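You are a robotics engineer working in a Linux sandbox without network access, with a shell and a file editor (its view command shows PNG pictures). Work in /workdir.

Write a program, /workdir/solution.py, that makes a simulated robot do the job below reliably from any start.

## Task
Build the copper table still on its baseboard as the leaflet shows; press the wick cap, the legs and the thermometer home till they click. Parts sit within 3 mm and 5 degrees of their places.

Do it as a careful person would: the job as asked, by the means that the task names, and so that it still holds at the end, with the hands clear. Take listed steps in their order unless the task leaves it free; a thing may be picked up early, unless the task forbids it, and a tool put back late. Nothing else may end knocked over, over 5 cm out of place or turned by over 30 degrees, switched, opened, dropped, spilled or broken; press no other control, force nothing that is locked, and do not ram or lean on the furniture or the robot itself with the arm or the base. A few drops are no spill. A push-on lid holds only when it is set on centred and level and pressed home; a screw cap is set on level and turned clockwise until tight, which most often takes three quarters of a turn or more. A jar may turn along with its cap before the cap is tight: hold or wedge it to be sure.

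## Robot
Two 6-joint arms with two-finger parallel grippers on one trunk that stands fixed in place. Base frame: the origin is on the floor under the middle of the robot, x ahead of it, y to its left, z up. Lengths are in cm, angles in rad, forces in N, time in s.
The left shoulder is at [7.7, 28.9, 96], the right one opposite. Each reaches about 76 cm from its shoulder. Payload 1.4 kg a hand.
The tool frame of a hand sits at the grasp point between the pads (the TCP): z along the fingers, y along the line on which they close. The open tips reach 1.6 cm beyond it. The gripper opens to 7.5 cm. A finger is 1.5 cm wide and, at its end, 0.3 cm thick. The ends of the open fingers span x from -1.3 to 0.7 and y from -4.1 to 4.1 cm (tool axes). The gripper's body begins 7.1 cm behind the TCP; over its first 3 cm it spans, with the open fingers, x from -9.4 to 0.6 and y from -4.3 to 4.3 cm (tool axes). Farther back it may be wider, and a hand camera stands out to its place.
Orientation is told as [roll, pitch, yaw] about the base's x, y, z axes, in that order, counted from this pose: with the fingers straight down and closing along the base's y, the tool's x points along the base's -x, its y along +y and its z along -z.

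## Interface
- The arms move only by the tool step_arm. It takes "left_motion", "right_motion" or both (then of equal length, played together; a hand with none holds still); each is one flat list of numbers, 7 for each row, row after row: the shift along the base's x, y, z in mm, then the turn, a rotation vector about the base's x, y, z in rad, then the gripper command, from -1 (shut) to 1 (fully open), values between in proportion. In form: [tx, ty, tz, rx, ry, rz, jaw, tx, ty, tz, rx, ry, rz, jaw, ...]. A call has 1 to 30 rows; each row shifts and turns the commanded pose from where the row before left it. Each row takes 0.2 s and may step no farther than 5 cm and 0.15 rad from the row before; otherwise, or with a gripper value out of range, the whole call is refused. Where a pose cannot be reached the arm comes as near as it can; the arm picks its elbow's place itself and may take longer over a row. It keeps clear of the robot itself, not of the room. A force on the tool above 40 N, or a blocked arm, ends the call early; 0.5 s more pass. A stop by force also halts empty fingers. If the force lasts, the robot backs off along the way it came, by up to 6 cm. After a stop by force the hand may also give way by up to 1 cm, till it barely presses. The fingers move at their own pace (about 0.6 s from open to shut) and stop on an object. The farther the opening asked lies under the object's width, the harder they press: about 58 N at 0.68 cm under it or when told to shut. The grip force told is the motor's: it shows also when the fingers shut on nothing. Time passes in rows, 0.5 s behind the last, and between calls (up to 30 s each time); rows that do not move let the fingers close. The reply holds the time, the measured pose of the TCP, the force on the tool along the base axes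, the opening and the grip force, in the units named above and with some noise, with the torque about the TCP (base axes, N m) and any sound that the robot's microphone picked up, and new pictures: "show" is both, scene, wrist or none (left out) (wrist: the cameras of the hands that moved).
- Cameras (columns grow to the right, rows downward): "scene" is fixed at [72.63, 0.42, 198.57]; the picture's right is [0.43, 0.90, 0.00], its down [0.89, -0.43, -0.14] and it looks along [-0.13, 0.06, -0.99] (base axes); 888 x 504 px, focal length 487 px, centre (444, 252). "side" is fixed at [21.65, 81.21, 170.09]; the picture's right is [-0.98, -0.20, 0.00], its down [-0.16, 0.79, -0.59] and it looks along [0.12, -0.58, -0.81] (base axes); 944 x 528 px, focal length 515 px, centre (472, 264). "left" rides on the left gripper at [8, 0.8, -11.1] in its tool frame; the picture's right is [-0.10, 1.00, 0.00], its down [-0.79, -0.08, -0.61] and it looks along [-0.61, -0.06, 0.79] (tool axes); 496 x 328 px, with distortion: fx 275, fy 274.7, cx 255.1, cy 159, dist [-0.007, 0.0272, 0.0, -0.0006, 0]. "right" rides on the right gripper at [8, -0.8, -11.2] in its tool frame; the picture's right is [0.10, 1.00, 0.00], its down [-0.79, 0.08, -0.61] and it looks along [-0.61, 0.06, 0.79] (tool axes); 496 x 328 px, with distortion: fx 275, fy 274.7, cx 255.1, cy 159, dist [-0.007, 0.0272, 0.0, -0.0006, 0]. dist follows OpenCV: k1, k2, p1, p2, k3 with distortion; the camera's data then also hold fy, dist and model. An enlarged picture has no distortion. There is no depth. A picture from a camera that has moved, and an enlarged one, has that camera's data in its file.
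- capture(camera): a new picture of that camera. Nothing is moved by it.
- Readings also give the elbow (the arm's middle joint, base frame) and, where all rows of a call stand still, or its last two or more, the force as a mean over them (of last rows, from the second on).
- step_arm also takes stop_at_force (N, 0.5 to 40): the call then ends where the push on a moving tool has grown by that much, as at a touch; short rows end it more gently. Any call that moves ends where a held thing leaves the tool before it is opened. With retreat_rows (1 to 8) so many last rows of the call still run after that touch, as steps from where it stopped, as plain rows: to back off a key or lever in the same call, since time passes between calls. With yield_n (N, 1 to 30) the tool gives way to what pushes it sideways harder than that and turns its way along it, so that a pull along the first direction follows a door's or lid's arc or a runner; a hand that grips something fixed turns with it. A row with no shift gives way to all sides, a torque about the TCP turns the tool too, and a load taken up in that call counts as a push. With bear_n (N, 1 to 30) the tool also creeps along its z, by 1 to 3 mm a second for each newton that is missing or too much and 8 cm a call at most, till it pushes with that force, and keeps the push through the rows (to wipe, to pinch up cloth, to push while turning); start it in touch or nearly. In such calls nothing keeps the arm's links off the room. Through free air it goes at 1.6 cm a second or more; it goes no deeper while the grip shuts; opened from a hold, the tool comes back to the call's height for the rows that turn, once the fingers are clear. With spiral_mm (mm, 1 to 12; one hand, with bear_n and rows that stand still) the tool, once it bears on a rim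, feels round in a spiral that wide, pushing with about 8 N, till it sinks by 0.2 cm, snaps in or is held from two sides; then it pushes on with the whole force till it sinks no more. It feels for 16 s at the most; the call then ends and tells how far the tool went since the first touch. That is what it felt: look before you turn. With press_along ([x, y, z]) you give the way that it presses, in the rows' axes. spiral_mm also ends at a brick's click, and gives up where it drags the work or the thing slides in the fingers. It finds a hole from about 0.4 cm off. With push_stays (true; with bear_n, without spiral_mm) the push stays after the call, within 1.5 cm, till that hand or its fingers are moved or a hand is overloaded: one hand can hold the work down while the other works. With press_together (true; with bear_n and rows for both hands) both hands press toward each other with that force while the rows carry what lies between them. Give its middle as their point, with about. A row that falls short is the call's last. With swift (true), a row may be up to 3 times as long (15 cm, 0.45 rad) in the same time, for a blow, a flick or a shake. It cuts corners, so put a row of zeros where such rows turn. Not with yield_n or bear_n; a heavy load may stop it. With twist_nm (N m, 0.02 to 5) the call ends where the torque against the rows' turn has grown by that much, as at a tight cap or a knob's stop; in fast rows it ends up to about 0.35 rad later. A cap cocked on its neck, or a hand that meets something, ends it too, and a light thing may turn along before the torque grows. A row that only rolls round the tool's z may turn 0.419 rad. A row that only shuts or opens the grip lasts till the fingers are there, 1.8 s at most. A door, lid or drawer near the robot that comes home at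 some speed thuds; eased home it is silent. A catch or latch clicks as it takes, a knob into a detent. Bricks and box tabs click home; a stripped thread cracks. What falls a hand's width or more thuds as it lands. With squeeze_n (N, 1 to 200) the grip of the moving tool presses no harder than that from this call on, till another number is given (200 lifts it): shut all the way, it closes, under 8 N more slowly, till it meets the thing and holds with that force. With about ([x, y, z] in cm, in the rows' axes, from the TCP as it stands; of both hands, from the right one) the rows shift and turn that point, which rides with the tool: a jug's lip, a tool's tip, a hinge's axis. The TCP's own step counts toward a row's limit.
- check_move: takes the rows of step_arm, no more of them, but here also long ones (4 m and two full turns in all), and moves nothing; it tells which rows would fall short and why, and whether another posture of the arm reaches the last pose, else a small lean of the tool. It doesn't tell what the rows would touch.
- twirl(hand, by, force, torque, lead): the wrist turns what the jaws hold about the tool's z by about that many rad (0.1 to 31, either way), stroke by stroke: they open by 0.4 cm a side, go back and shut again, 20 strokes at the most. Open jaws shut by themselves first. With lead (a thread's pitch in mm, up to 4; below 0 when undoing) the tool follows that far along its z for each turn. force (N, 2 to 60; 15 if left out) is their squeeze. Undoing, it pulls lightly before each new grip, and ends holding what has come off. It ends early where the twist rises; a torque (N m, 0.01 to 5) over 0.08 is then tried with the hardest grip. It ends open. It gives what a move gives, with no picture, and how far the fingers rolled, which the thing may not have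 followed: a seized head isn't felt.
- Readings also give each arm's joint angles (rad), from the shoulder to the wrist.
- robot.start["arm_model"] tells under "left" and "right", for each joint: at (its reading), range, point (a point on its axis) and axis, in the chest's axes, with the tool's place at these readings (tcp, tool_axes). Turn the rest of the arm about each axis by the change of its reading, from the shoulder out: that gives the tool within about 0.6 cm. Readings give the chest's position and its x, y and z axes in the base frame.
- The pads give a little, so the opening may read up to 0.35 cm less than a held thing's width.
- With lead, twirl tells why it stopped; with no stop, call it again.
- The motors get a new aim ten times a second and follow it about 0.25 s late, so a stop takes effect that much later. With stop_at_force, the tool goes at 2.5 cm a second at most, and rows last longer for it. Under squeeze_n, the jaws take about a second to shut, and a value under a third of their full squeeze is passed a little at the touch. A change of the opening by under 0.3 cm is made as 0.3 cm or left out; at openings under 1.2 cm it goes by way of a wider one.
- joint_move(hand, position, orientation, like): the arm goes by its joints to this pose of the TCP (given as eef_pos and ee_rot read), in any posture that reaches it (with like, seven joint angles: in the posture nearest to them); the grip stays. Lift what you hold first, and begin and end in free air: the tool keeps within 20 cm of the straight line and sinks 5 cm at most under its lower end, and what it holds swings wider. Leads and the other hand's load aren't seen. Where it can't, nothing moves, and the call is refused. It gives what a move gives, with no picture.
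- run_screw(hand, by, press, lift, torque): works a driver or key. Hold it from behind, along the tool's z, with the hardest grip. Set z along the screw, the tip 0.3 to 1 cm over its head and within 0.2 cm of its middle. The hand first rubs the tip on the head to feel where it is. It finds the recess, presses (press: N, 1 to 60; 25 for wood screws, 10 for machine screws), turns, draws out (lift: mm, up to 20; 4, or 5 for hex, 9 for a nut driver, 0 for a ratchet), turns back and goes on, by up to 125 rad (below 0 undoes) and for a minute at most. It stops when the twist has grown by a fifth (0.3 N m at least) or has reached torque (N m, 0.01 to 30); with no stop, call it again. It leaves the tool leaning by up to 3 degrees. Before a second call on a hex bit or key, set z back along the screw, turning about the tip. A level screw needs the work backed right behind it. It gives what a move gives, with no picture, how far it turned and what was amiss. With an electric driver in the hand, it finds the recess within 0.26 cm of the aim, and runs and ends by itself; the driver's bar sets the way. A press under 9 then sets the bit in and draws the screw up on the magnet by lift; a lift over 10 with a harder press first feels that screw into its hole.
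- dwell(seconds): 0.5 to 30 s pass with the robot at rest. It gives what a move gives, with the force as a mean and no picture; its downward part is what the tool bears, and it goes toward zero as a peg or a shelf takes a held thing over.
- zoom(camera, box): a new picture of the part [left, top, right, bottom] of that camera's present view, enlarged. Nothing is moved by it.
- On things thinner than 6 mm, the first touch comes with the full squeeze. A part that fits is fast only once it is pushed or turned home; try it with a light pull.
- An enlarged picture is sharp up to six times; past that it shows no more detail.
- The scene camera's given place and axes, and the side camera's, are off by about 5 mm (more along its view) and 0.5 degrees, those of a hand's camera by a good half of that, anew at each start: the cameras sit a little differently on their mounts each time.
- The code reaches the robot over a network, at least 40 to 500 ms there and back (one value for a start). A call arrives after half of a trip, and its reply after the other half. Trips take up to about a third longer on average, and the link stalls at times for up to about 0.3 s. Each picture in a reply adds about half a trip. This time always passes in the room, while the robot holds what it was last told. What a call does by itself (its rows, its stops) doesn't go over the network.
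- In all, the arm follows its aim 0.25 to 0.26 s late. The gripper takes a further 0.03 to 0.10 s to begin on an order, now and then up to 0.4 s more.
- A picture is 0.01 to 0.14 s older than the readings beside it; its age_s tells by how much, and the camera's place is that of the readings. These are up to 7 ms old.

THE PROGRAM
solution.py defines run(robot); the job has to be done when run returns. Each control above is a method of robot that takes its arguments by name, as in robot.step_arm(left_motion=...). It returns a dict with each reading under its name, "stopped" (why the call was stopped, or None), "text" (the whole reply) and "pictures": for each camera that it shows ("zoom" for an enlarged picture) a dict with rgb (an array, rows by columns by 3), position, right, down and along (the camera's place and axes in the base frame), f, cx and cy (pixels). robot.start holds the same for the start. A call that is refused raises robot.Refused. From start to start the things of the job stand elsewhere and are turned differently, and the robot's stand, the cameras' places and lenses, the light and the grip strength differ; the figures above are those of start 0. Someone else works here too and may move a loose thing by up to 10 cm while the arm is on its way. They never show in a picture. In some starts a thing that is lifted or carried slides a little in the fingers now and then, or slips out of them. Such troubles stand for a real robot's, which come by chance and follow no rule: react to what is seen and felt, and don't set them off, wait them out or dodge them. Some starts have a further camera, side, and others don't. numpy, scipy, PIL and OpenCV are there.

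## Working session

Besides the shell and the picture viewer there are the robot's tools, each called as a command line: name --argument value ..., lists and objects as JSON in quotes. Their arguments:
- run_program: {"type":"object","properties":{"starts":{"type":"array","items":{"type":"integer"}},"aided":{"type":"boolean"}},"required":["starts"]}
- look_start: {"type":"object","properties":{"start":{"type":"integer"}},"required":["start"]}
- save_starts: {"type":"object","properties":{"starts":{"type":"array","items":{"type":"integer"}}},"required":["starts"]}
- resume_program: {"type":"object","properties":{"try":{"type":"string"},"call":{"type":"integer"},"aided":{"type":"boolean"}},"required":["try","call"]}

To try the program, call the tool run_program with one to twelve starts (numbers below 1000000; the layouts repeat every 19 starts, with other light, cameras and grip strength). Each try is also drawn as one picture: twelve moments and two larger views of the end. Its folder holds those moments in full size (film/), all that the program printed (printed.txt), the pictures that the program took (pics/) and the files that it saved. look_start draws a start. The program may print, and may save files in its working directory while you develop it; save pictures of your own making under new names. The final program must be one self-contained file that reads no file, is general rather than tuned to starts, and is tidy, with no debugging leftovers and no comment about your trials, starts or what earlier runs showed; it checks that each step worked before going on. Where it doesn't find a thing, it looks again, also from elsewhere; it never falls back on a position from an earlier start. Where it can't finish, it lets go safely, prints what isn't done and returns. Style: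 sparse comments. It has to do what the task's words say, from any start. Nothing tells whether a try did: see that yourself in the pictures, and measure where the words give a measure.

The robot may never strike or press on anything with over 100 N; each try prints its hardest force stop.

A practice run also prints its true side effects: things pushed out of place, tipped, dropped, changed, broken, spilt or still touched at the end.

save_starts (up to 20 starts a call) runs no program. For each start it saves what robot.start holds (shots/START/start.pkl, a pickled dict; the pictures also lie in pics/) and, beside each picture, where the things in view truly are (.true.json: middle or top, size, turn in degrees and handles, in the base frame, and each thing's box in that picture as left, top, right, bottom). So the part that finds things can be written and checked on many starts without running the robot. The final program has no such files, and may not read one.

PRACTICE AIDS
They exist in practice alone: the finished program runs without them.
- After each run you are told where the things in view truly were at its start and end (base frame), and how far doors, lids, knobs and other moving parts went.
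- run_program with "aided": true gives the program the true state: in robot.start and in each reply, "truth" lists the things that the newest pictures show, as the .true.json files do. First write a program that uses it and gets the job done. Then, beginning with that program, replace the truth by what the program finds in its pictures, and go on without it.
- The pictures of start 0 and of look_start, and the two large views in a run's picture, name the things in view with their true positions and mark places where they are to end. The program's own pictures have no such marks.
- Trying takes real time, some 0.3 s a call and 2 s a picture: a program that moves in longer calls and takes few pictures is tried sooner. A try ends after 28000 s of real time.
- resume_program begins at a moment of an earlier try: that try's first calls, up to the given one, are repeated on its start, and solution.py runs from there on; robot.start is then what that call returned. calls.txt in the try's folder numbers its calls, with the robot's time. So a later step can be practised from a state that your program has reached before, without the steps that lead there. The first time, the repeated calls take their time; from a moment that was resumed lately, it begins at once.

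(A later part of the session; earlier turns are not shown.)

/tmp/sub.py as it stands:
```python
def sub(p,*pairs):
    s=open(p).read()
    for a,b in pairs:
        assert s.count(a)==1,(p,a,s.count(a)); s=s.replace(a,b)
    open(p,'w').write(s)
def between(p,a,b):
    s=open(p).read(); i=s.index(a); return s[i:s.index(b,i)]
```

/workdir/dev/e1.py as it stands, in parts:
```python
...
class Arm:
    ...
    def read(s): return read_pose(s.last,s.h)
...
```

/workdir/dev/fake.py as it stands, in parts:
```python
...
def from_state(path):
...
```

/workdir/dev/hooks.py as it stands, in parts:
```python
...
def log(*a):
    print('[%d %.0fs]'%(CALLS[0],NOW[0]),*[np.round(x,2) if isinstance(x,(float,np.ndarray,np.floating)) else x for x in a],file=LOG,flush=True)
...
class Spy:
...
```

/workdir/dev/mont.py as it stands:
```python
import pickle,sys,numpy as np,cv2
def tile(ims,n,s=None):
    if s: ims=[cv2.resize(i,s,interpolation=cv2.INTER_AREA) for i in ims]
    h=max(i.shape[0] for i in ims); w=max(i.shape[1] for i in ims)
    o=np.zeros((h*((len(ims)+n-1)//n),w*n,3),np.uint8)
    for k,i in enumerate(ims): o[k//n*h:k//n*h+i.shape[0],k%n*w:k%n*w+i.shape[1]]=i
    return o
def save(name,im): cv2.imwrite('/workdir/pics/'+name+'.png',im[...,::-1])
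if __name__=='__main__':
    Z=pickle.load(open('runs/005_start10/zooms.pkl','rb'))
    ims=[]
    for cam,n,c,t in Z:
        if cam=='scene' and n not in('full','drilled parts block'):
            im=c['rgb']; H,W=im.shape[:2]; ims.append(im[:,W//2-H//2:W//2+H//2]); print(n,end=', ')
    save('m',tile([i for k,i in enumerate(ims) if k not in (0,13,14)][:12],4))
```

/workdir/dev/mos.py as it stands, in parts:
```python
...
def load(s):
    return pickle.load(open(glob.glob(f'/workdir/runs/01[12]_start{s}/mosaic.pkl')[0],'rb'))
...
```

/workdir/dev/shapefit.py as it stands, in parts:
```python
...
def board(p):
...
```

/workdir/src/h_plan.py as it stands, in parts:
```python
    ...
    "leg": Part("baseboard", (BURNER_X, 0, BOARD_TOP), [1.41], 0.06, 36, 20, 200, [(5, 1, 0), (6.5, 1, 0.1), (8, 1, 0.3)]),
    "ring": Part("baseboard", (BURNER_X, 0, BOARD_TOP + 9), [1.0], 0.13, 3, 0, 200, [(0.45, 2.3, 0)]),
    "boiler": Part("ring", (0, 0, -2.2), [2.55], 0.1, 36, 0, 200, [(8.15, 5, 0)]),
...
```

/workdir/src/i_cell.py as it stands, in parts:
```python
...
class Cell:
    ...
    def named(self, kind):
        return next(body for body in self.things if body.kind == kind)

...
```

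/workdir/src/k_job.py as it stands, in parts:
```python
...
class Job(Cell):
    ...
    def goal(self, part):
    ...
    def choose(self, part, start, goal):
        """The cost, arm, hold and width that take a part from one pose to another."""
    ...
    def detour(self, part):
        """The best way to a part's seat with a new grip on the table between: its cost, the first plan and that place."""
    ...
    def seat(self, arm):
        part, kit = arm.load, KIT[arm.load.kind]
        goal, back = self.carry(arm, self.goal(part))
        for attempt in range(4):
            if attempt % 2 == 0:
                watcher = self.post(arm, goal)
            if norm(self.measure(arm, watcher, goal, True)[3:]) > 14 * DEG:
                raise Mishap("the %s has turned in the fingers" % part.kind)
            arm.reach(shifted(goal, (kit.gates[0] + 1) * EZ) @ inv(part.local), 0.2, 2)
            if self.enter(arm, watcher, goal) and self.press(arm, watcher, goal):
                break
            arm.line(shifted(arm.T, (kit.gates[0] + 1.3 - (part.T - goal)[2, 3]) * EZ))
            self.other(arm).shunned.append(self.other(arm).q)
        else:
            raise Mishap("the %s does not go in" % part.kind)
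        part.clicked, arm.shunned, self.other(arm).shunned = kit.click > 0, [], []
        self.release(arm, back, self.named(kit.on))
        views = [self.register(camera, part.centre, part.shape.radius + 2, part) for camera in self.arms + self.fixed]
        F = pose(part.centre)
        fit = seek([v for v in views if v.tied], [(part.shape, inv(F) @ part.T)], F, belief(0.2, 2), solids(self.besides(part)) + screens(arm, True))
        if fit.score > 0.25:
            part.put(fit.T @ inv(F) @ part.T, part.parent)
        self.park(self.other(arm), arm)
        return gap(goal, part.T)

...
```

```bash
cd /workdir && python3 - <<'E'
exec(open('dev/sub.py').read())
sub('src/k_job.py',('''        if fit.score > 0.25:
            part.put(fit.T @ inv(F) @ part.T, part.parent)
''','''        part.sure = fit.score > 0.25
        if part.sure:
            part.put(fit.T @ inv(F) @ part.T, part.parent)
'''))
sub('src/h_plan.py',('[(0.45, 2.3, 0)]','[(0.45, 2.3, 0), (0.85, 2.3, 4)]'))
E
cat src/e_kin.py; cat dev/fake.py; cat dev/lib.py | head -40
```

```text
# ---------------------------------------------------------------- the arms' geometry

HANDS = ("left", "right")
DOWN = np.diag([-1.0, 1, -1])
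ROOT = {"left": np.array([6.0, 30, 96]), "right": np.array([6.0, -30, 96])}
UPPER, FORE, CRANK, WRIST, SHOULDER = 26.4, 25.224, 0.2402, 7.4, 2.0
TIP, PAD = np.array([4.4, 0, 16.61]), np.array([0, 0, 0.6])
LOW = np.array([-2.5, -1.53, 0.04, -1.535, -1.535, -2.059])
HIGH = np.array([2.5, 2.05, 3.05, 1.535, 1.535, 2.059])


def tool(yaw, lean=0.0, roll=0.0):
    """Tool axes: the camera looks toward `yaw`, and the fingers lean forward from straight down."""
    yaw, lean, roll = np.broadcast_arrays(yaw, lean, roll)
    return Rotation.from_euler("xyz", np.stack([roll, -lean, yaw], -1)).as_matrix() @ DOWN


def chain(hand, q):
    """The tool's pose, and a point on each joint's axis with that axis."""
    h, a, b, c, t, r = np.moveaxis(np.asarray(q, float), -1, 0)[..., None]
    out, side = np.cos(h) * EX + np.sin(h) * EY, np.cos(h) * EY - np.sin(h) * EX
    ray = lambda angle: out * np.sin(angle) + EZ * np.cos(angle)
    shoulder = ROOT[hand] + SHOULDER * out
    elbow = shoulder + UPPER * ray(a)
    wrist = elbow + FORE * ray(a + b - CRANK)
    d, up = ray(a + b + c), ray(a + b + c - np.pi / 2)
    centre = wrist + WRIST * d
    z, y = d * np.cos(t) + side * np.sin(t), side * np.cos(t) - d * np.sin(t)
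    x = y * np.sin(r) - up * np.cos(r)
    R = np.stack([x, np.cross(z, x), z], -1)
    points = np.stack([ROOT[hand] + 0 * out, shoulder, elbow, wrist, centre, centre], -2)
    return pose(centre + R @ TIP, R), points, np.stack([EZ + 0 * out, side, side, side, up, z], -2)


def forward(hand, q):
    return chain(hand, q)[0]


def rates(hand, q, point):
    """The shift of a point of the tool, and the tool's turn, for each joint's turn."""
    T, joints, axes = chain(hand, q)
    return np.concatenate([np.cross(axes, (T[..., :3, :3] @ point + T[..., :3, 3])[..., None, :] - joints), axes], -1)


def inverse(hand, T):
    """Joint angles for tool poses, and how far (rad) they stay from the limits; below 0 is out of reach."""
    x, z = T[..., :3, 0], T[..., :3, 2]
    dot = lambda u, v: (u * v).sum(-1)
    C = T[..., :3, 3] - T[..., :3, :3] @ TIP - ROOT[hand]
    h = heading(C)
    out, side = np.stack([np.cos(h), np.sin(h), 0 * h], -1), np.stack([-np.sin(h), np.cos(h), 0 * h], -1)
    t = np.arcsin(np.clip(dot(z, side), -1, 1))
    pitch = np.arctan2(dot(z, out), z[..., 2]) % (2 * np.pi)
    u, w = dot(C, out) - SHOULDER - WRIST * np.sin(pitch), C[..., 2] - WRIST * np.cos(pitch)
    span = np.hypot(u, w)
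    bend = np.arccos(np.clip((span ** 2 - UPPER ** 2 - FORE ** 2) / (2 * UPPER * FORE), -1, 1))
    a = np.arctan2(u, w) - np.arctan2(FORE * np.sin(bend), UPPER + FORE * np.cos(bend))
    up = EZ * np.sin(pitch)[..., None] - out * np.cos(pitch)[..., None]
    r = np.arctan2(dot(x, np.cross(up, z)), -dot(x, up))
    q = np.stack([h, a, bend + CRANK, pitch - a - bend - CRANK, t, r], -1)
    slack = np.minimum(np.minimum(q - LOW, HIGH - q).min(-1), (UPPER + FORE - 0.3 - span) / 12)
    return q, np.minimum(slack, (dot(C, out) - 8) / 20)


def read_pose(reply, hand):
    return pose(reply[hand + "_eef_pos"], Rotation.from_euler("xyz", reply[hand + "_ee_rot"]).as_matrix() @ DOWN)

# dry check of planner pieces without the simulator
exec(open('/workdir/dev/mos.py').read()); import os; os.chdir('/tmp'); exec(open('/workdir/dev/hooks.py').read())
class R:
    def __init__(s,n): s.start=pickle.load(open(f'/workdir/shots/{n}/start.pkl','rb'))
def world(n):
    J=Job(R(3)); pend=list(J.things)
    for k,T in pickle.load(open(f'/workdir/dev/sv_scene{n}.pkl','rb')):
        b=next(b for b in pend if b.kind==k); pend.remove(b); b.put(T); b.sure=True
    J.corners=Survey(stitched(load(n)['scene'])).corners
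    return J
if __name__=='__main__':
  for n in map(int,sys.argv[1:]):
    J=world(n); legs=[b for b in J.things if b.kind=='leg']; J.sockets=dict(zip(legs,THIRDS)); out=[]; t=time.time()
    J.shift=lambda p,plan,T:(out.append('EARLY '+p.kind),p.put(T))
    for p in J.parts[1:]: J.prepare(p)
    for k in KIT:
        for part in (legs if k=='leg' else [J.named(k)]):
            goal=J.goal(part); r=J.choose(part,part.T,goal); d=J.detour(part) if r.cost>3.5 else None
            out.append('%s %.1f%s%s'%(k[:3],r.cost,r.arm and '/%s%d'%(r.arm.name[0],np.degrees(np.arccos(np.clip(-r.hold[2,2],-1,1)))) or '',d and '(via %.1f)'%d[0] or ''))
            part.put(goal,J.named(KIT[k].on))
    print(n,*out,'%.0fs'%(time.time()-t),flush=True)
def from_state(path):
    calls,things,arms,drifts,corners,sockets,lenses,mounts=pickle.load(open('/workdir/'+path,'rb'))
    j=Job(R(3)); j.corners=corners; j.calibrated=True; j.sockets={j.things[i]:p for i,p in sockets.items()}
    for a,s,m in zip(j.arms,arms,mounts): a.bias,a.mount,a.stand,a.lead,a.loose,a.jaw=s; a.given_mount=m; a.drift=a.stand
    for b,(k,T,p,sure,cl,ck) in zip(j.things,things): b.local=None if T is False else T; b.sure,b.clarity,b.clicked=sure,cl,ck
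    Ts=[b.local for b in j.things]
    for b,T,t in zip(j.things,Ts,things):
        if t[2] is not None: b.parent,b.local=j.things[t[2]],inv(Ts[t[2]])@T
    return j
import glob,sys,pickle,json,time
for _f in sorted(glob.glob('/workdir/src/*.py')): exec(compile(open(_f).read(),_f,'exec'))
sys.path.insert(0,'/workdir/dev')
from mont import tile,save
np.set_printoptions(precision=2,suppress=True,linewidth=170)
def draw(view,items,col=(0,255,255),img=None,k=1,others=(),spacing=5):
    img=cv2.resize(view.rgb,None,fx=k,fy=k,interpolation=cv2.INTER_CUBIC) if img is None else img
    for i,(sh,T) in enumerate(items):
        P,uv,n=view.outline(sh,T,[o for j,o in enumerate(items) if j!=i]+list(others),spacing=spacing)
        for p in uv: cv2.circle(img,tuple((((p+.5)*k-.5)*16).round().astype(int)),10,col,-1,cv2.LINE_AA,4)
    return img
```

```bash
cd /workdir && cat src/b_shapes.py
```

```text
# ---------------------------------------------------------------- solids: their outlines and what they hide

class Lathe:
    """A turned solid. Its (r, z) profile runs anticlockwise; `skip` lists corners that show no edge."""

    def __init__(self, profile, at=(0, 0), skip=(), lines=(), clear=False, notch=0.0):
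        self.rz, self.at = np.array(profile, float), np.array([*at, 0.0])
        self.skip, self.lines, self.clear, self.notch = skip, lines, clear, notch
        self.d = np.roll(self.rz, -1, 0) - self.rz
        self.n = unit(self.d[:, ::-1] * [1, -1])

    def edges(self, eye, step):
        eye = eye - self.at
        rho, side = np.hypot(*eye[:2]), heading(eye)
        P, D = [], []

        def circle(r, z, keep):
            k = max(10, int(6.3 * r / step))
            a = (np.arange(k) + 0.5) * 2 * np.pi / k
            a = a[keep(rho * np.cos(a - side) - r, eye[2] - z) & (np.abs(wrap(a)) >= self.notch)]
            P.append(np.c_[r * np.cos(a), r * np.sin(a), np.full(len(a), z)])
            D.append(np.c_[-np.sin(a), np.cos(a), 0 * a])

        for i, ((r, z), d, n) in enumerate(zip(self.rz, self.d, self.n)):
            m = self.n[i - 1]
            if r > 0 and i not in self.skip:
                join = np.logical_or if n @ m < 0.75 else np.logical_xor
                circle(r, z, lambda u, w: join(n[0] * u + n[1] * w > 0, m[0] * u + m[1] * w > 0) | self.clear)
            if n[0] > 1e-3 and r + d[0] / 2 > 0:
                c = (r - n[1] * (eye[2] - z) / n[0]) / (rho + 1e-9)
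                k = int(norm(d) / step + 0.6)
                if abs(c) < 1 and k:
                    s = self.rz[i] + np.outer((np.arange(k) + 0.5) / k, d)
                    for a in (side + np.arccos(c), side - np.arccos(c)):
                        frame = np.array([[np.cos(a), np.sin(a), 0], EZ])
                        P.append(s @ frame)
                        D.append(np.tile(unit(d) @ frame, (k, 1)))
        for r, z in self.lines:
            circle(r, z, lambda u, w: (u > 0) | self.clear)
        return np.concatenate(P) + self.at, np.concatenate(D)

    def hides(self, P, eye):
        if self.clear:
            return np.zeros(len(P), bool)
        V, far, P = unit(eye - P), norm(eye - P, axis=1)[:, None], P - self.at
        (r, z), (dr, dz) = self.rz.T, self.d.T
        dz = np.where(np.abs(dz) < 1e-3, 1e-3, dz)
        u, w = r + (P[:, 2:] - z) * dr / dz, V[:, 2:] * dr / dz
        a = (V[:, :2] ** 2).sum(1)[:, None] - w * w
        b = (V[:, :2] * P[:, :2]).sum(1)[:, None] - u * w
        disc = b * b - a * ((P[:, :2] ** 2).sum(1)[:, None] - u * u)
        hit = False
        for sign in (-1, 1):
            t = (sign * np.sqrt(np.abs(disc)) - b) / (a + 1e-12)
            s = (P[:, 2:] + t * V[:, 2:] - z) / dz
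            hit = hit | (disc > 1e-9) & (t > 0.04) & (t < far) & (s >= 0) & (s <= 1) & (r + dr / 2 > 0)
        return hit.any(1)

    def surface(self, step):
        out = []
        for p, d, n in zip(self.rz, self.d, self.n):
            k = int(norm(d) / step) + 1
            for r, z in p + np.outer((np.arange(k) + 0.5) / k, d):
                a = np.linspace(0, 2 * np.pi, int(6.3 * r / step) + 3, endpoint=False) + z
                if r > 0:
                    out.append(np.c_[r * np.cos(a), r * np.sin(a), 0 * a + z])
        return np.concatenate(out) + self.at

    def pieces(self):
        a = np.arange(16) * np.pi / 8
        rings = [np.c_[r * np.cos(a), r * np.sin(a), 0 * a + z] + self.at for r, z in self.rz]
        return [np.r_[p, q] for p, q in zip(rings, rings[1:])]


class Tube:
    def __init__(self, path, radius):
        self.p, self.r = np.array(path, float)[:-1], radius
        self.d = np.diff(path, axis=0)

    def axis(self, step):
        run = np.r_[0, np.cumsum(norm(self.d, axis=1))]
        s = np.arange(step / 2, run[-1], step)
        i = np.searchsorted(run, s) - 1
        D = unit(self.d[i])
        return self.p[i] + D * (s - run[i])[:, None], D

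    def edges(self, eye, step):
        P, D = self.axis(step)
        side = np.cross(D, unit(eye - P))
        ok = norm(side, axis=1) > 0.45
        P, D, side = P[ok], D[ok], unit(side[ok]) * self.r
        return np.r_[P + side, P - side], np.r_[D, D]

    def hides(self, P, eye):
        V = unit(eye - P)
        vd, dd = V @ self.d.T, (self.d ** 2).sum(1)
        vw = V @ self.p.T - (V * P).sum(1)[:, None]
        dw = (self.p * self.d).sum(1) - P @ self.d.T
        s = np.clip((vd * vw - dw) / (dd - vd * vd + 1e-9), 0, 1)
        t = vw + s * vd
        ww = (self.p ** 2).sum(1) - 2 * P @ self.p.T + (P ** 2).sum(1)[:, None]
        between = (t > 0) & (t < norm(eye - P, axis=1)[:, None])
        return ((ww + 2 * s * dw + s * s * dd - t * t < (0.93 * self.r) ** 2) & between).any(1)

    def surface(self, step):
        P = self.axis(step)[0]
        return np.concatenate([P + self.r * v for v in AXES])

    def pieces(self):
        return [np.r_[p + self.r * AXES, p + d + self.r * AXES] for p, d in zip(self.p, self.d)]


class Hull:
    """A convex solid; only the listed pairs of corners count as edges."""

    def __init__(self, corners, pairs=()):
        self.v, self.pairs = np.array(corners, float), pairs
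        self.planes = np.unique(ConvexHull(self.v).equations.round(5), axis=0)

    def edges(self, eye, step):
        P, D = [np.zeros((0, 3))], [np.zeros((0, 3))]
        for i, j in self.pairs:
            d = self.v[j] - self.v[i]
            k = int(norm(d) / step) + 1
            P.append(self.v[i] + np.outer((np.arange(k) + 0.5) / k, d))
            D.append(np.tile(unit(d), (k, 1)))
        return np.concatenate(P), np.concatenate(D)

    def hides(self, P, eye):
        rate = (eye - P) @ self.planes[:, :3].T
        t = -(P @ self.planes[:, :3].T + self.planes[:, 3] + 0.01) / np.where(np.abs(rate) < 1e-9, 1e-9, rate)
        return np.where(rate < 0, t, 0).max(1) < np.where(rate >= 0, t, 1).min(1)

    def surface(self, step):
        out = []
        for a, b, c in self.v[ConvexHull(self.v).simplices]:
            u, w = (np.linspace(0, 1, int(max(norm(p - a), norm(b - c)) / step) + 2) for p in (b, c))
            uw = np.array(list(itertools.product(u, w)))
            out.append(a + uw[uw.sum(1) < 1.001] @ [b - a, c - a])
        return np.concatenate(out)

    def pieces(self):
        return [self.v]


def box(lo, hi, edged=True):
    pairs = [(i, i + b) for i in range(8) for b in (1, 2, 4) if not i & b]
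    return Hull(list(itertools.product(*zip(lo, hi))), pairs if edged else ())


def hoop(inner, outer, low, high, at=(0, 0), **more):
    return Lathe([(inner, low), (outer, low), (outer, high), (inner, high)], at, **more)


def thinned(P, step):
    return P[np.unique((P / step).round() @ [1e8, 1e4, 1], return_index=True)[1]]


class Shape:
    def __init__(self, *solids, grain=0.3):
        self.solids = solids
        self.cloud = thinned(np.concatenate([s.surface(grain) for s in solids]), grain)
        self.points = thinned(self.cloud, 2.5 * grain)
        self.centre = (self.cloud.min(0) + self.cloud.max(0)) / 2
        self.radius = norm(self.cloud - self.centre, axis=1).max() + 0.3

    def hides(self, T, P, eye):
        P, eye = apply(inv(T), P), apply(inv(T), eye)
        near = norm(np.cross(self.centre - P, unit(eye - P)), axis=1) < self.radius
        out = np.zeros(len(P), bool)
        if near.any():
            out[near] = np.any([s.hides(P[near], eye) for s in self.solids], 0)
        return out

    def edges(self, T, eye, step):
        P, D = map(np.concatenate, zip(*(s.edges(apply(inv(T), eye), step) for s in self.solids)))
        P, D = apply(T, P), D @ T[:3, :3].T
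        seen = ~self.hides(T, P, eye)
        return P[seen], D[seen]
```

```bash
cd /workdir && cat >> dev/hooks.py <<'E'
import signal
PROF=collections.Counter()
def _tick(sig,fr):
    seen=set()
    while fr: seen.add(fr.f_code.co_qualname); fr=fr.f_back
    PROF.update(seen)
def profile():
    try: signal.signal(signal.SIGPROF,_tick); signal.setitimer(signal.ITIMER_PROF,0.1,0.1)
    except Exception as e: log('no profiler',e)
E
cat > dev/x5.py <<'E'
exec(open('/workdir/dev/lib.py').read()); exec(open('/workdir/dev/hooks.py').read())
_run=run
def run(robot):
    profile()
    try: _run(Spy(robot))
    except Exception: log(traceback.format_exc()); print('CRASH')
    signal.setitimer(signal.ITIMER_PROF,0)
    log('END real %.0f'%(time.time()-T0)); pickle.dump(REC,open('rec.pkl','wb')); pickle.dump(PROF,open('prof.pkl','wb'))
E
(python3 dev/fake.py 19 20 21 22 23 24 25 26 27 28 > /tmp/fa.txt 2>&1 & python3 dev/fake.py 29 30 31 32 33 34 35 36 37 > /tmp/fb.txt 2>&1; wait); cat /tmp/fa.txt /tmp/fb.txt | sed 's/ \(bur\|cap\|leg\|boi\|sie\|gla\) [01]\.[0-9]\/[lr][0-9]*//g'
```

```text
19 EARLY thermometer rin 0.3/l8 coo 0.6/r31 coi inf(via 5.9) hea 0.8/l40 the 0.8/r76 12s
20 leg 2.0/l64 leg 2.3/r64 rin 0.8/l23 coo 0.7/r39 coi 1.2/l92 hea 1.0/l55 the inf(via 4.6) 5s
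21 rin 0.5/l8 coo 0.2/r8 coi 0.3/r84 hea 0.7/r39 the 2.4/r51 5s
22 cap 3.6/l39(via 5.1) rin 0.4/l8 coo 1.0/r40 coi 0.9/r92 hea 0.9/l55 the inf(via 5.1) 27s
23 cap 2.5/r32 rin 0.3/l8 coo 0.5/r15 coi inf(via 2.7) hea 0.9/r48 the 4.5/r108(via 1.7) 8s
24 cap 3.3/l23 rin 0.3/l8 coo 0.2/r8 coi 0.2/r76 hea 0.6/l40 the 0.9/r76 4s
25 leg 2.7/r72 leg 2.0/r72 rin 0.4/l8 coo 0.5/l31 coi inf(via 2.3) hea 0.9/l48 the inf(via 2.9) 8s
26 rin 0.4/l8 coo 0.4/r23 coi 0.6/r76 hea 1.4/r15 the 3.5/r92 4s
27 cap 2.2/l23 rin 0.3/l8 coo 0.4/r0 coi inf(via 3.7) hea 0.9/r48 the 4.3/r84(via 2.7) 24s
28 rin 0.3/l8 coo 0.2/r15 coi inf(via 1.4) hea 0.8/r48 the 1.7/l92 7s
29 rin 0.6/l8 coo 0.3/l8 coi 1.3/r84 hea 0.4/l15 the 2.5/r92 4s
30 rin 0.4/l8 coo 0.4/r23 coi 0.5/r68 hea 0.8/l48 the inf(via 5.3) 12s
31 cap 2.7/l31 rin 0.9/l32 coo 0.4/r8 coi inf(via 5.1) hea 0.9/r48 the 2.8/r76 7s
32 rin 0.6/l31 gla inf(via 0.2) coo 0.9/l48 coi inf(via 6.1) hea inf(via 2.3) the inf(via 6.3) 17s
33 rin 0.3/l8 coo 0.2/r0 coi 2.8/r76 hea 0.6/r31 the 1.0/r76 4s
34 rin 0.3/l8 coo 0.4/r0 coi inf(via 2.3) hea 0.8/r31 the 1.7/r92 10s
35 rin 0.3/l8 coo 0.3/l15 coi 4.5/r92(via 0.8) hea 0.7/l40 the 2.1/r92 10s
36 EARLY coil rin 1.0/l23 coo 0.8/r39 coi 0.2/l84 hea 0.7/l40 the inf(via 5.1) 20s
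37 EARLY thermometer rin 0.4/l0 coo 0.6/r23 coi 4.8/l43(via 1.7) hea 0.8/l48 the 0.8/l76 9s
```

```bash
cd /workdir && cat > /tmp/t39.py <<'E'
__name__='x'; exec(open('/workdir/dev/fake.py').read())
J=from_state('runs/024_start39/state752.pkl'); p=J.named('thermometer'); print(p.centre,J.board.centre)
print(J.choose(p,p.T,J.goal(p)).cost); d=J.detour(p); print(d[0],d[1] and (d[1].arm.name,d[1].width,d[2][:3,3]))
E
python3 /tmp/t39.py; free -m | head -2
```

```text
[ 75.02 -22.58  75.79] [54.91  9.03 78.57]
inf
4.708183995472863 ('right', np.float64(3.6), array([ 52.5 , -32.33,  75.8 ]))
               total        used        free      shared  buff/cache   available
Mem:            3984         401        3284          13         542        3583
```

run_program --starts '[55,49,46,42,45,48,52,54]'

```text
start 55: the program ran to its end; ended at 1744 s after 830 calls; force stops 1, the hardest at 40 N; side effects: none; picture: runs/025_start55/film.png
truly, at the start (base frame, cm): still baseboard middle [53.8, 6.6, 78.4], turned -84.0 degrees; spirit burner middle [38.0, 14.7, 75.8], turned -56.0 degrees; stand ring middle [64.0, 36.4, 75.9], turned -85.0 degrees; copper boiler middle [43.0, 34.0, 78.4], turned 70.0 degrees; herb sieve middle [31.8, 37.7, 76.8], turned 141.0 degrees; onion head middle [38.8, -8.5, 78.9], turned -86.0 degrees; receiving glass middle [30.8, -11.5, 76.3], turned -77.0 degrees; copper cooler middle [38.3, -24.9, 77.9], turned 156.0 degrees; copper coil middle [71.6, 6.5, 76.6], turned -165.0 degrees; wick cap middle [29.8, 4.9, 75.3], turned -2.0 degrees; stand leg middle [57.4, -16.1, 79.6], turned -108.0 degrees; stand leg middle [56.3, -19.4, 79.6], turned -108.0 degrees; stand leg middle [55.2, -22.7, 79.6], turned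 -108.0 degrees; dial thermometer middle [61.0, -18.4, 76.2], turned -65.0 degrees; drilled parts block middle [54.5, -24.9, 75.1], turned -108.0 degrees
truly, at the end (base frame, cm): still baseboard middle [53.8, 6.6, 78.4], turned -84.0 degrees; spirit burner middle [53.0, 15.1, 77.6], turned -49.0 degrees; stand ring middle [52.9, 15.0, 85.0], turned 156.0 degrees; copper boiler middle [52.9, 14.9, 87.1], turned 46.0 degrees; herb sieve middle [52.9, 14.9, 90.9], turned 66.0 degrees; onion head middle [53.4, 10.0, 95.3], turned -84.0 degrees; receiving glass middle [55.1, -5.1, 78.1], turned 49.0 degrees; copper cooler middle [54.5, 0.3, 85.9], turned -83.0 degrees; copper coil middle [54.2, 2.1, 87.2], turned 31.0 degrees; wick cap middle [53.0, 15.1, 79.9], turned -76.0 degrees; stand leg middle [58.7, 15.7, 80.8], turned -86.0 degrees; stand leg middle [50.5, 9.8, 80.8], turned -65.0 degrees; stand leg middle [49.5, 19.8, 80.8], turned -103.0 degrees; dial thermometer middle [52.9, 14.9, 98.8], turned 95.0 degrees
Trying again, as the left arm was stopped: stopped in row 3 (left hand): the force on the tool passed its limit at 40 N (the readings are from after the stop); the commanded pose is now the measured one.
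Trying again, as a pose is out of the left arm's reach.
Trying again, as the left arm was stopped: stopped in row 3 (left hand): the arm was blocked (forearm on something outside); the commanded pose is now the measured one.
The still is built.

start 49: the program ran to its end; ended at 691 s after 449 calls; force stops 0; side effects: none; picture: runs/025_start49/film.png
truly, at the start (base frame, cm): still baseboard middle [50.1, 0.9, 78.4], turned -95.0 degrees; spirit burner middle [36.4, 10.1, 75.8], turned -4.0 degrees; stand ring middle [50.7, 27.8, 75.9], turned -76.0 degrees; copper boiler middle [34.0, 30.2, 78.4], turned 144.0 degrees; herb sieve middle [58.5, 43.8, 76.8], turned -73.0 degrees; onion head middle [43.8, -26.1, 78.9], turned -85.0 degrees; receiving glass middle [34.2, -8.7, 76.3], turned 128.0 degrees; copper cooler middle [32.8, -27.0, 77.9], turned -180.0 degrees; copper coil middle [41.6, -34.6, 76.6], turned -143.0 degrees; wick cap middle [36.7, 0.6, 75.3], turned 129.0 degrees; stand leg middle [54.1, -22.9, 79.6], turned -89.0 degrees; stand leg middle [54.1, -26.4, 79.6], turned -89.0 degrees; stand leg middle [54.2, -29.9, 79.6], turned -89.0 degrees; dial thermometer middle [74.8, -34.7, 75.8], turned -147.0 degrees; ring rest middle [50.7, 27.8, 74.9], turned -96.0 degrees; drilled parts block middle [54.2, -32.1, 75.1], turned -89.0 degrees
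truly, at the end (base frame, cm): still baseboard middle [50.1, 0.9, 78.4], turned -95.0 degrees; spirit burner middle [50.7, 9.4, 77.6], turned -9.0 degrees; stand ring middle [50.7, 9.3, 85.0], turned -95.0 degrees; copper boiler middle [42.1, 23.9, 79.2], turned 100.0 degrees; herb sieve middle [58.5, 43.8, 76.8], turned -73.0 degrees; onion head middle [43.8, -26.1, 78.9], turned -85.0 degrees; receiving glass middle [34.2, -8.7, 76.3], turned 128.0 degrees; copper cooler middle [32.8, -27.0, 77.9], turned -180.0 degrees; copper coil middle [41.6, -34.6, 76.6], turned -143.0 degrees; wick cap middle [50.7, 9.4, 79.9], turned -95.0 degrees; stand leg middle [56.6, 8.9, 80.8], turned -24.0 degrees; stand leg middle [48.3, 14.6, 80.8], turned -56.0 degrees; stand leg middle [47.5, 4.6, 80.8], turned -43.0 degrees; dial thermometer middle [74.8, -34.7, 75.8], turned -147.0 degrees
Trying again, as the left arm was stopped: stopped in row 6 (left hand): the held thing left the tool; the commanded pose is now the measured one.
Trying again, as the boiler is not where it was.
Trying again, as the boiler is not where it was.
Trying again, as the boiler is not where it was.
Trying again, as the boiler is not where it was.
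Trying again, as the boiler is not where it was.
Trying again, as the boiler is not where it was.
Trying again, as the boiler is not where it was.
Not in place: boiler, sieve, glass, cooler, coil, head, thermometer.

start 46: the program ran to its end; ended at 1006 s after 544 calls; force stops 0; side effects: still cooler is still touched; picture: runs/025_start46/film.png
truly, at the start (base frame, cm): still baseboard middle [44.4, 3.4, 78.4], turned 176.0 degrees; spirit burner middle [30.2, 32.2, 75.8], turned -146.0 degrees; stand ring middle [48.4, 37.1, 75.9], turned -103.0 degrees; copper boiler middle [29.3, 48.5, 78.4], turned 80.0 degrees; herb sieve middle [49.5, 57.8, 76.8], turned -170.0 degrees; onion head middle [30.4, -15.5, 78.9], turned -89.0 degrees; receiving glass middle [23.1, 3.7, 76.3], turned 151.0 degrees; copper cooler middle [35.2, -30.4, 77.9], turned -27.0 degrees; copper coil middle [78.7, -25.0, 76.6], turned 152.0 degrees; wick cap middle [43.3, 17.0, 75.3], turned -2.0 degrees; stand leg middle [52.4, -10.6, 79.6], turned -74.0 degrees; stand leg middle [53.4, -14.0, 79.6], turned -74.0 degrees; stand leg middle [54.3, -17.4, 79.6], turned -74.0 degrees; dial thermometer middle [55.1, -35.4, 75.8], turned 0.0 degrees; ring rest middle [48.4, 37.1, 74.9], turned -123.0 degrees; drilled parts block middle [54.9, -19.5, 75.1], turned -74.0 degrees
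truly, at the end (base frame, cm): still baseboard middle [44.4, 3.4, 78.4], turned 176.0 degrees; spirit burner middle [52.8, 2.9, 77.6], turned 110.0 degrees; stand ring middle [52.9, 2.9, 85.0], turned -64.0 degrees; copper boiler middle [53.0, 2.9, 87.1], turned -23.0 degrees; herb sieve middle [53.0, 2.8, 90.9], turned 129.0 degrees; onion head middle [30.4, -15.5, 78.9], turned -89.0 degrees; receiving glass middle [32.6, 4.1, 78.1], turned 96.0 degrees; copper cooler middle [37.3, -21.2, 78.7], turned 125.0 degrees; copper coil middle [78.7, -25.0, 76.6], turned 152.0 degrees; wick cap middle [52.8, 2.9, 79.9], turned -6.0 degrees; stand leg middle [58.0, 5.4, 80.8], turned -74.0 degrees; stand leg middle [52.4, -2.9, 80.8], turned -54.0 degrees; stand leg middle [48.0, 6.1, 80.8], turned -43.0 degrees; dial thermometer middle [55.1, -35.4, 75.8], turned 0.0 degrees; drilled parts block middle [54.6, -19.4, 75.1], turned -73.0 degrees
Trying again, as the cooler is not seen in the fingers.
Trying again, as the cooler is not seen in the fingers.
Trying again, as the cooler is not seen in the fingers.
Trying again, as the cooler is not seen in the fingers.
Trying again, as the cooler is not seen in the fingers.
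Trying again, as the cooler is not seen in the fingers.
Trying again, as the cooler is not seen in the fingers.
Trying again, as the cooler is not seen in the fingers.
Not in place: cooler, coil, head, thermometer.

start 42: the program ran to its end; ended at 1706 s after 965 calls; force stops 0; side effects: none; picture: runs/025_start42/film.png
truly, at the start (base frame, cm): still baseboard middle [49.0, -1.0, 78.4], turned -92.0 degrees; spirit burner middle [29.4, 15.2, 75.8], turned 63.0 degrees; stand ring middle [49.1, 31.1, 75.9], turned -52.0 degrees; copper boiler middle [30.4, 30.9, 78.4], turned -139.0 degrees; herb sieve middle [34.0, 49.6, 76.8], turned -167.0 degrees; onion head middle [40.0, -32.3, 78.9], turned -93.0 degrees; receiving glass middle [35.6, -0.3, 76.3], turned -68.0 degrees; copper cooler middle [33.6, -13.7, 77.9], turned 160.0 degrees; copper coil middle [68.4, -39.7, 76.6], turned -134.0 degrees; wick cap middle [61.6, -10.4, 75.3], turned 167.0 degrees; stand leg middle [52.3, -22.7, 79.6], turned -83.0 degrees; stand leg middle [52.7, -26.2, 79.6], turned -83.0 degrees; stand leg middle [53.1, -29.7, 79.6], turned -83.0 degrees; dial thermometer middle [57.1, -22.3, 76.2], turned 30.0 degrees; ring rest middle [49.1, 31.1, 74.9], turned -72.0 degrees; drilled parts block middle [53.4, -31.9, 75.1], turned -83.0 degrees
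truly, at the end (base frame, cm): still baseboard middle [49.0, -1.0, 78.4], turned -92.0 degrees; spirit burner middle [49.4, 7.5, 77.6], turned 80.0 degrees; stand ring middle [49.4, 7.5, 85.0], turned -92.0 degrees; copper boiler middle [49.3, 7.5, 87.1], turned 149.0 degrees; herb sieve middle [49.3, 7.6, 90.9], turned 133.0 degrees; onion head middle [49.1, 2.6, 95.3], turned -92.0 degrees; receiving glass middle [48.5, -12.8, 78.1], turned -30.0 degrees; copper cooler middle [48.7, -7.4, 85.9], turned -92.0 degrees; copper coil middle [48.8, -5.5, 87.1], turned -119.0 degrees; wick cap middle [49.4, 7.5, 79.9], turned 164.0 degrees; stand leg middle [55.1, 7.3, 80.8], turned -52.0 degrees; stand leg middle [46.7, 12.6, 80.8], turned -12.0 degrees; stand leg middle [46.2, 2.6, 80.8], turned -40.0 degrees; dial thermometer middle [56.8, -22.0, 76.1], turned 86.0 degrees
Trying again, as the thermometer is not where it was.
Trying again, as the thermometer is not where it was.
Trying again, as the thermometer is not where it was.
Trying again, as the thermometer is not where it was.
Trying again, as the thermometer is not where it was.
Trying again, as the thermometer is not where it was.
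Trying again, as the thermometer is not where it was.
Trying again, as the thermometer is not where it was.
Not in place: thermometer.

start 45: the program ran to its end; ended at 1224 s after 649 calls; force stops 0; side effects: none; picture: runs/025_start45/film.png
truly, at the start (base frame, cm): still baseboard middle [41.4, 1.8, 78.4], turned 83.0 degrees; spirit burner middle [37.9, 26.9, 75.8], turned -15.0 degrees; stand ring middle [54.7, 32.8, 75.9], turned -59.0 degrees; copper boiler middle [33.1, 45.3, 78.4], turned 101.0 degrees; herb sieve middle [27.0, 20.9, 76.8], turned 62.0 degrees; onion head middle [35.4, -28.3, 78.9], turned -121.0 degrees; receiving glass middle [62.5, -8.7, 76.3], turned -31.0 degrees; copper cooler middle [39.2, -45.5, 77.9], turned -80.0 degrees; copper coil middle [44.4, -48.0, 76.6], turned 115.0 degrees; wick cap middle [28.3, 5.1, 75.3], turned -39.0 degrees; stand leg middle [56.0, -22.2, 79.6], turned -93.0 degrees; stand leg middle [55.9, -25.7, 79.6], turned -93.0 degrees; stand leg middle [55.7, -29.2, 79.6], turned -93.0 degrees; dial thermometer middle [69.3, -34.9, 75.8], turned -106.0 degrees; ring rest middle [54.7, 32.8, 74.9], turned -79.0 degrees; drilled parts block middle [55.6, -31.4, 75.1], turned -93.0 degrees
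truly, at the end (base frame, cm): still baseboard middle [41.4, 1.8, 78.4], turned 83.0 degrees; spirit burner middle [40.3, -6.6, 77.6], turned -66.0 degrees; stand ring middle [40.3, -6.6, 85.0], turned -157.0 degrees; copper boiler middle [40.3, -6.5, 87.1], turned 34.0 degrees; herb sieve middle [40.3, -6.6, 90.9], turned 21.0 degrees; onion head middle [35.4, -28.3, 78.9], turned -121.0 degrees; receiving glass middle [65.7, -4.3, 75.9], turned 62.0 degrees; copper cooler middle [39.2, -45.5, 77.9], turned -80.0 degrees; copper coil middle [44.4, -48.0, 76.6], turned 115.0 degrees; wick cap middle [40.3, -6.6, 79.9], turned -67.0 degrees; stand leg middle [43.8, -2.0, 80.8], turned -60.0 degrees; stand leg middle [42.5, -12.0, 80.8], turned -78.0 degrees; stand leg middle [34.5, -5.9, 80.8], turned -38.0 degrees; dial thermometer middle [69.3, -34.9, 75.8], turned -106.0 degrees
Trying again, as the burner is not seen in the fingers.
Trying again, as there is no place to set the burner down.
Trying again, as the left hand does not get to the glass.
Trying again, as the left arm was stopped: stopped in row 4 (left hand): the held thing left the tool; the commanded pose is now the measured one.
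Trying again, as neither hand can bring the glass to its place.
Trying again, as neither hand can bring the glass to its place.
Trying again, as neither hand can bring the glass to its place.
Trying again, as neither hand can bring the glass to its place.
Trying again, as neither hand can bring the glass to its place.
Trying again, as neither hand can bring the glass to its place.
Not in place: glass, cooler, coil, head, thermometer.

start 48: the program ran to its end; ended at 1568 s after 926 calls; force stops 0; side effects: none; picture: runs/025_start48/film.png
truly, at the start (base frame, cm): still baseboard middle [42.0, 9.9, 78.4], turned -89.0 degrees; spirit burner middle [24.9, 19.7, 75.8], turned -83.0 degrees; stand ring middle [54.3, 42.0, 75.9], turned -102.0 degrees; copper boiler middle [37.9, 56.6, 78.4], turned -165.0 degrees; herb sieve middle [37.7, 37.1, 76.8], turned 92.0 degrees; onion head middle [30.3, -15.8, 78.9], turned -3.0 degrees; receiving glass middle [55.3, -3.1, 76.3], turned 8.0 degrees; copper cooler middle [26.1, 4.1, 77.9], turned -51.0 degrees; copper coil middle [44.3, -25.0, 76.7], turned -75.0 degrees; wick cap middle [27.6, 26.3, 75.3], turned 157.0 degrees; stand leg middle [50.5, -12.5, 79.6], turned -88.0 degrees; stand leg middle [50.6, -16.0, 79.6], turned -88.0 degrees; stand leg middle [50.7, -19.5, 79.6], turned -88.0 degrees; dial thermometer middle [59.6, -20.3, 75.8], turned -96.0 degrees; ring rest middle [54.3, 42.0, 74.9], turned -122.0 degrees; drilled parts block middle [50.8, -21.7, 75.1], turned -88.0 degrees
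truly, at the end (base frame, cm): still baseboard middle [42.1, 9.9, 78.4], turned -89.0 degrees; spirit burner middle [41.9, 18.4, 77.6], turned 179.0 degrees; stand ring middle [41.9, 18.4, 85.0], turned -89.0 degrees; copper boiler middle [41.9, 18.4, 87.1], turned 140.0 degrees; herb sieve middle [41.9, 18.4, 90.9], turned 62.0 degrees; onion head middle [41.9, 13.4, 95.3], turned -90.0 degrees; receiving glass middle [42.2, -1.9, 78.1], turned 26.0 degrees; copper cooler middle [42.1, 3.5, 85.9], turned -89.0 degrees; copper coil middle [42.0, 5.4, 87.1], turned -51.0 degrees; wick cap middle [41.9, 18.4, 79.9], turned 148.0 degrees; stand leg middle [47.7, 18.5, 80.8], turned -55.0 degrees; stand leg middle [39.1, 13.4, 80.8], turned -49.0 degrees; stand leg middle [38.9, 23.4, 80.8], turned -40.0 degrees; dial thermometer middle [41.9, 18.4, 98.8], turned -158.0 degrees
Trying again, as the leg does not go in.
Trying again, as the leg does not go in.
Trying again, as there is no place to set the leg down.
The still is built.

start 52: the program ran to its end; ended at 2408 s after 1140 calls; force stops 0; side effects: none; picture: runs/025_start52/film.png
truly, at the start (base frame, cm): still baseboard middle [38.8, -3.7, 78.4], turned -83.0 degrees; spirit burner middle [22.9, -7.7, 75.8], turned -112.0 degrees; stand ring middle [56.6, 22.2, 75.9], turned -95.0 degrees; copper boiler middle [34.9, 25.1, 78.4], turned 82.0 degrees; herb sieve middle [28.7, 41.2, 76.8], turned 120.0 degrees; onion head middle [39.6, -33.4, 78.9], turned -86.0 degrees; receiving glass middle [31.3, -27.2, 76.3], turned 98.0 degrees; copper cooler middle [26.2, -40.0, 77.9], turned -144.0 degrees; copper coil middle [47.4, -46.8, 76.7], turned -74.0 degrees; wick cap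 middle [54.1, -15.1, 75.3], turned 117.0 degrees; stand leg middle [52.6, -25.8, 79.6], turned -89.0 degrees; stand leg middle [52.7, -29.3, 79.6], turned -89.0 degrees; stand leg middle [52.8, -32.8, 79.6], turned -89.0 degrees; dial thermometer middle [23.4, -20.4, 75.8], turned -123.0 degrees; drilled parts block middle [52.8, -35.1, 75.1], turned -89.0 degrees; ring rest middle [56.6, 22.2, 74.9], turned -115.0 degrees
truly, at the end (base frame, cm): still baseboard middle [38.8, -3.7, 78.4], turned -83.0 degrees; spirit burner middle [37.8, 4.7, 77.6], turned -15.0 degrees; stand ring middle [37.8, 4.7, 85.0], turned 157.0 degrees; copper boiler middle [37.8, 4.7, 87.1], turned 59.0 degrees; herb sieve middle [37.8, 4.7, 90.9], turned 19.0 degrees; onion head middle [38.7, 0.0, 95.5], turned -79.0 degrees; receiving glass middle [40.4, -15.4, 78.1], turned 146.0 degrees; copper cooler middle [40.3, -9.8, 86.4], turned -73.0 degrees; copper coil middle [39.9, -8.0, 87.5], turned -2.0 degrees; wick cap middle [37.8, 4.7, 79.9], turned -45.0 degrees; stand leg middle [43.5, 5.4, 80.8], turned -43.0 degrees; stand leg middle [35.5, -0.6, 80.8], turned -53.0 degrees; stand leg middle [34.3, 9.4, 80.8], turned -32.0 degrees; dial thermometer middle [37.7, 4.9, 98.9], turned -179.0 degrees
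Trying again, as the glass is not seen in the fingers.
Trying again, as the thermometer is not seen in the fingers.
The still is built.

start 54: the program ran to its end; ended at 1369 s after 816 calls; force stops 0; side effects: none; picture: runs/025_start54/film.png
truly, at the start (base frame, cm): still baseboard middle [43.0, 10.0, 78.4], turned -90.0 degrees; spirit burner middle [26.7, 13.6, 75.8], turned -103.0 degrees; stand ring middle [54.0, 38.7, 75.9], turned -86.0 degrees; copper boiler middle [27.6, 30.6, 78.4], turned -80.0 degrees; herb sieve middle [60.4, 23.4, 76.8], turned -95.0 degrees; onion head middle [43.6, -22.0, 78.9], turned -86.0 degrees; receiving glass middle [22.9, -0.7, 76.3], turned 128.0 degrees; copper cooler middle [29.3, -15.0, 77.9], turned -26.0 degrees; copper coil middle [37.9, -30.6, 76.6], turned -41.0 degrees; wick cap middle [29.6, -3.2, 75.3], turned -180.0 degrees; stand leg middle [53.5, -14.3, 79.6], turned -92.0 degrees; stand leg middle [53.4, -17.8, 79.6], turned -92.0 degrees; stand leg middle [53.2, -21.3, 79.6], turned -92.0 degrees; dial thermometer middle [57.3, -5.9, 75.8], turned 125.0 degrees; ring rest middle [54.0, 38.7, 74.9], turned -106.0 degrees; drilled parts block middle [53.1, -23.5, 75.1], turned -92.0 degrees
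truly, at the end (base frame, cm): still baseboard middle [43.0, 10.0, 78.4], turned -90.0 degrees; spirit burner middle [43.1, 18.5, 77.6], turned -53.0 degrees; stand ring middle [43.1, 18.5, 85.0], turned 150.0 degrees; copper boiler middle [43.0, 18.5, 87.1], turned -119.0 degrees; herb sieve middle [43.0, 18.5, 90.9], turned -86.0 degrees; onion head middle [43.0, 13.5, 95.3], turned -91.0 degrees; receiving glass middle [43.0, -1.9, 78.1], turned 9.0 degrees; copper cooler middle [43.0, 3.5, 85.9], turned -89.0 degrees; copper coil middle [43.0, 5.5, 87.1], turned -73.0 degrees; wick cap middle [43.1, 18.5, 79.9], turned -169.0 degrees; stand leg middle [48.8, 18.5, 80.8], turned -69.0 degrees; stand leg middle [40.1, 13.5, 80.8], turned -50.0 degrees; stand leg middle [40.1, 23.5, 80.8], turned -43.0 degrees; dial thermometer middle [43.0, 18.4, 98.8], turned 158.0 degrees
Trying again, as the left arm was stopped: stopped in row 5 (left hand): the held thing left the tool; the commanded pose is now the measured one.
The still is built.
```

```bash
cd /workdir && python3 - <<'E'
import pickle,glob,collections
P=collections.Counter()
for f in glob.glob('runs/025_*/prof.pkl'): P+=pickle.load(open(f,'rb'))
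print([(k,v//80) for k,v in P.most_common(48)])
E
grep -B12 -A22 -m1 "left the tool" runs/025_start49/log.txt | grep -v trim | cut -c1-170 | sed 's/  */ /g'; ls runs/025_start49/pics | tail -3
```

```text
[('_run_code', 464), ('_run_module_as_main', 464), ('<module>', 464), ('run', 464), ('Job.build', 464), ('after.<locals>.new', 457), ('seek', 291), ('advance', 289), ('Job.advance', 289), ('View.outline', 274), ('Job.seat', 253), ('Job.measure', 195), ('Fit.__init__', 193), ('Shape.hides', 186), ('Cell.register', 173), ('Job.enter', 149), ('Cell.search', 147), ('Cell.find', 141), ('Shape.edges', 140), ('Survey.find', 140), ('hunt', 137), ('Job.measure.<locals>.<genexpr>', 106), ('Lathe.hides', 78), ('Shape.edges.<locals>.<genexpr>', 73), ('Lathe.edges', 62), ('View.edge_maps', 61), ('_sum', 42), ('refine', 41), ('Lathe.edges.<locals>.circle', 40), ('Job.gauge', 38), ('norm', 30), ('Cell.glance', 28), ('View.edges_near', 28), ('unit', 26), ('slide', 25), ('cross', 24), ('inv', 23), ('Tube.hides', 21), ('draw', 18), ('View.slopes', 17), ('AxisConcatenator.__getitem__', 17), ('pose', 16), ('Job.fetch', 15), ('Room.gaps', 14), ('Job.press', 14), ('effort', 13), ('Room.around', 12), ('moveaxis', 12)]
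[320 555s] STEP boiler 0 real 1064 cpu 196 mem 307
[320 555s] choose boiler 0.27 left lean 24 z 8.2
[322 561s] seek#187 spot boiler score 0.70 n 209 strain 5.4 [-1.3 2. -2.7 0. 0. -0. ]
[325 566s] seek#188 spot boiler score 0.69 n 296 strain 0.7 [ 0.6 0.2 -0.7 -0.2 -0.1 0. ]
[333 585s] seek#189 gauge boiler score 0.69 n 220 strain 1.8 [ 0.5 -1.3 0.2 0.3 0.1 0.1]
[333 585s] took boiler w 5.12 local [ 3.1 -1.3 1.6 -1. 0.5 0.4]
[334 587s] step | stopped in row 6 (left hand): the held thing left the tool; the commanded pose is now the measured one / stopped in row 6 (left hand): the held thing
[334 587s] !! carry the left arm was stopped: stopped in row 6 (left hand): the held thing left the tool; the commanded pose is now the measured one
[334 587s] !! seat the left arm was stopped: stopped in row 6 (left hand): the held thing left the tool; the commanded pose is now the measured one
[334 587s] MISHAP the left arm was stopped: stopped in row 6 (left hand): the held thing left the tool; the commanded pose is now the measured one
[335 588s] recovered [(0.0, None), (2.28, None)]
[338 592s] glance leaf 0.80 base 0.63 bloc 0.85 ring 0.62 **boil 0.61 head 0.67 cool 0.53 siev 0.61 burn 0.39 cap 0.00 coil 0.53 ther 0.36 leg 0.00 leg 0.00 leg 0.00 gl
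[339 592s] seek#190 register baseboard score 0.59 n 1192 strain 0.4 [ 0.6 1.3 -3.4 0.1 -0.1 0.1]
[349 592s] find boiler scene sure 0.33 [41.47 25.07 78.12 -0.51]
[349 592s] STEP boiler 1 real 1109 cpu 203 mem 307
[349 592s] choose boiler 1.40 left lean 88 z 8.2
[351 603s] seek#191 spot boiler score 0.23 n 212 strain 5.3 [ 2.7 5.5 -1.6 -6.2 -2.2 0. ]
[351 603s] !! take the boiler is not where it was
[351 603s] MISHAP the boiler is not where it was
[351 603s] recovered [(6.43, None), (2.28, None)]
[354 606s] glance leaf 0.80 base 0.63 bloc 0.83 ring 0.63 **boil 0.00 head 0.69 cool 0.51 siev 0.64 burn 0.43 cap 0.00 coil 0.54 ther 0.36 leg 0.00 leg 0.00 leg 0.00 gl
[355 606s] seek#192 register baseboard score 0.60 n 1196 strain 0.0 [ 0.1 -0. -0.1 0. -0. 0. ]
[365 606s] find boiler scene sure 0.33 [41.46 25.07 78.12 -0.51]
[365 606s] STEP boiler 2 real 1137 cpu 209 mem 307
[365 606s] choose boiler 1.42 left lean 88 z 8.2
[367 617s] seek#193 spot boiler score 0.17 n 206 strain 3.8 [ 1.6 5.8 -1.6 -4.1 1. 0.4]
[367 617s] !! take the boiler is not where it was
[367 617s] MISHAP the boiler is not where it was
[367 617s] recovered [(6.43, None), (2.28, None)]
486_zoom.png
488_zoom.json
488_zoom.png
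```

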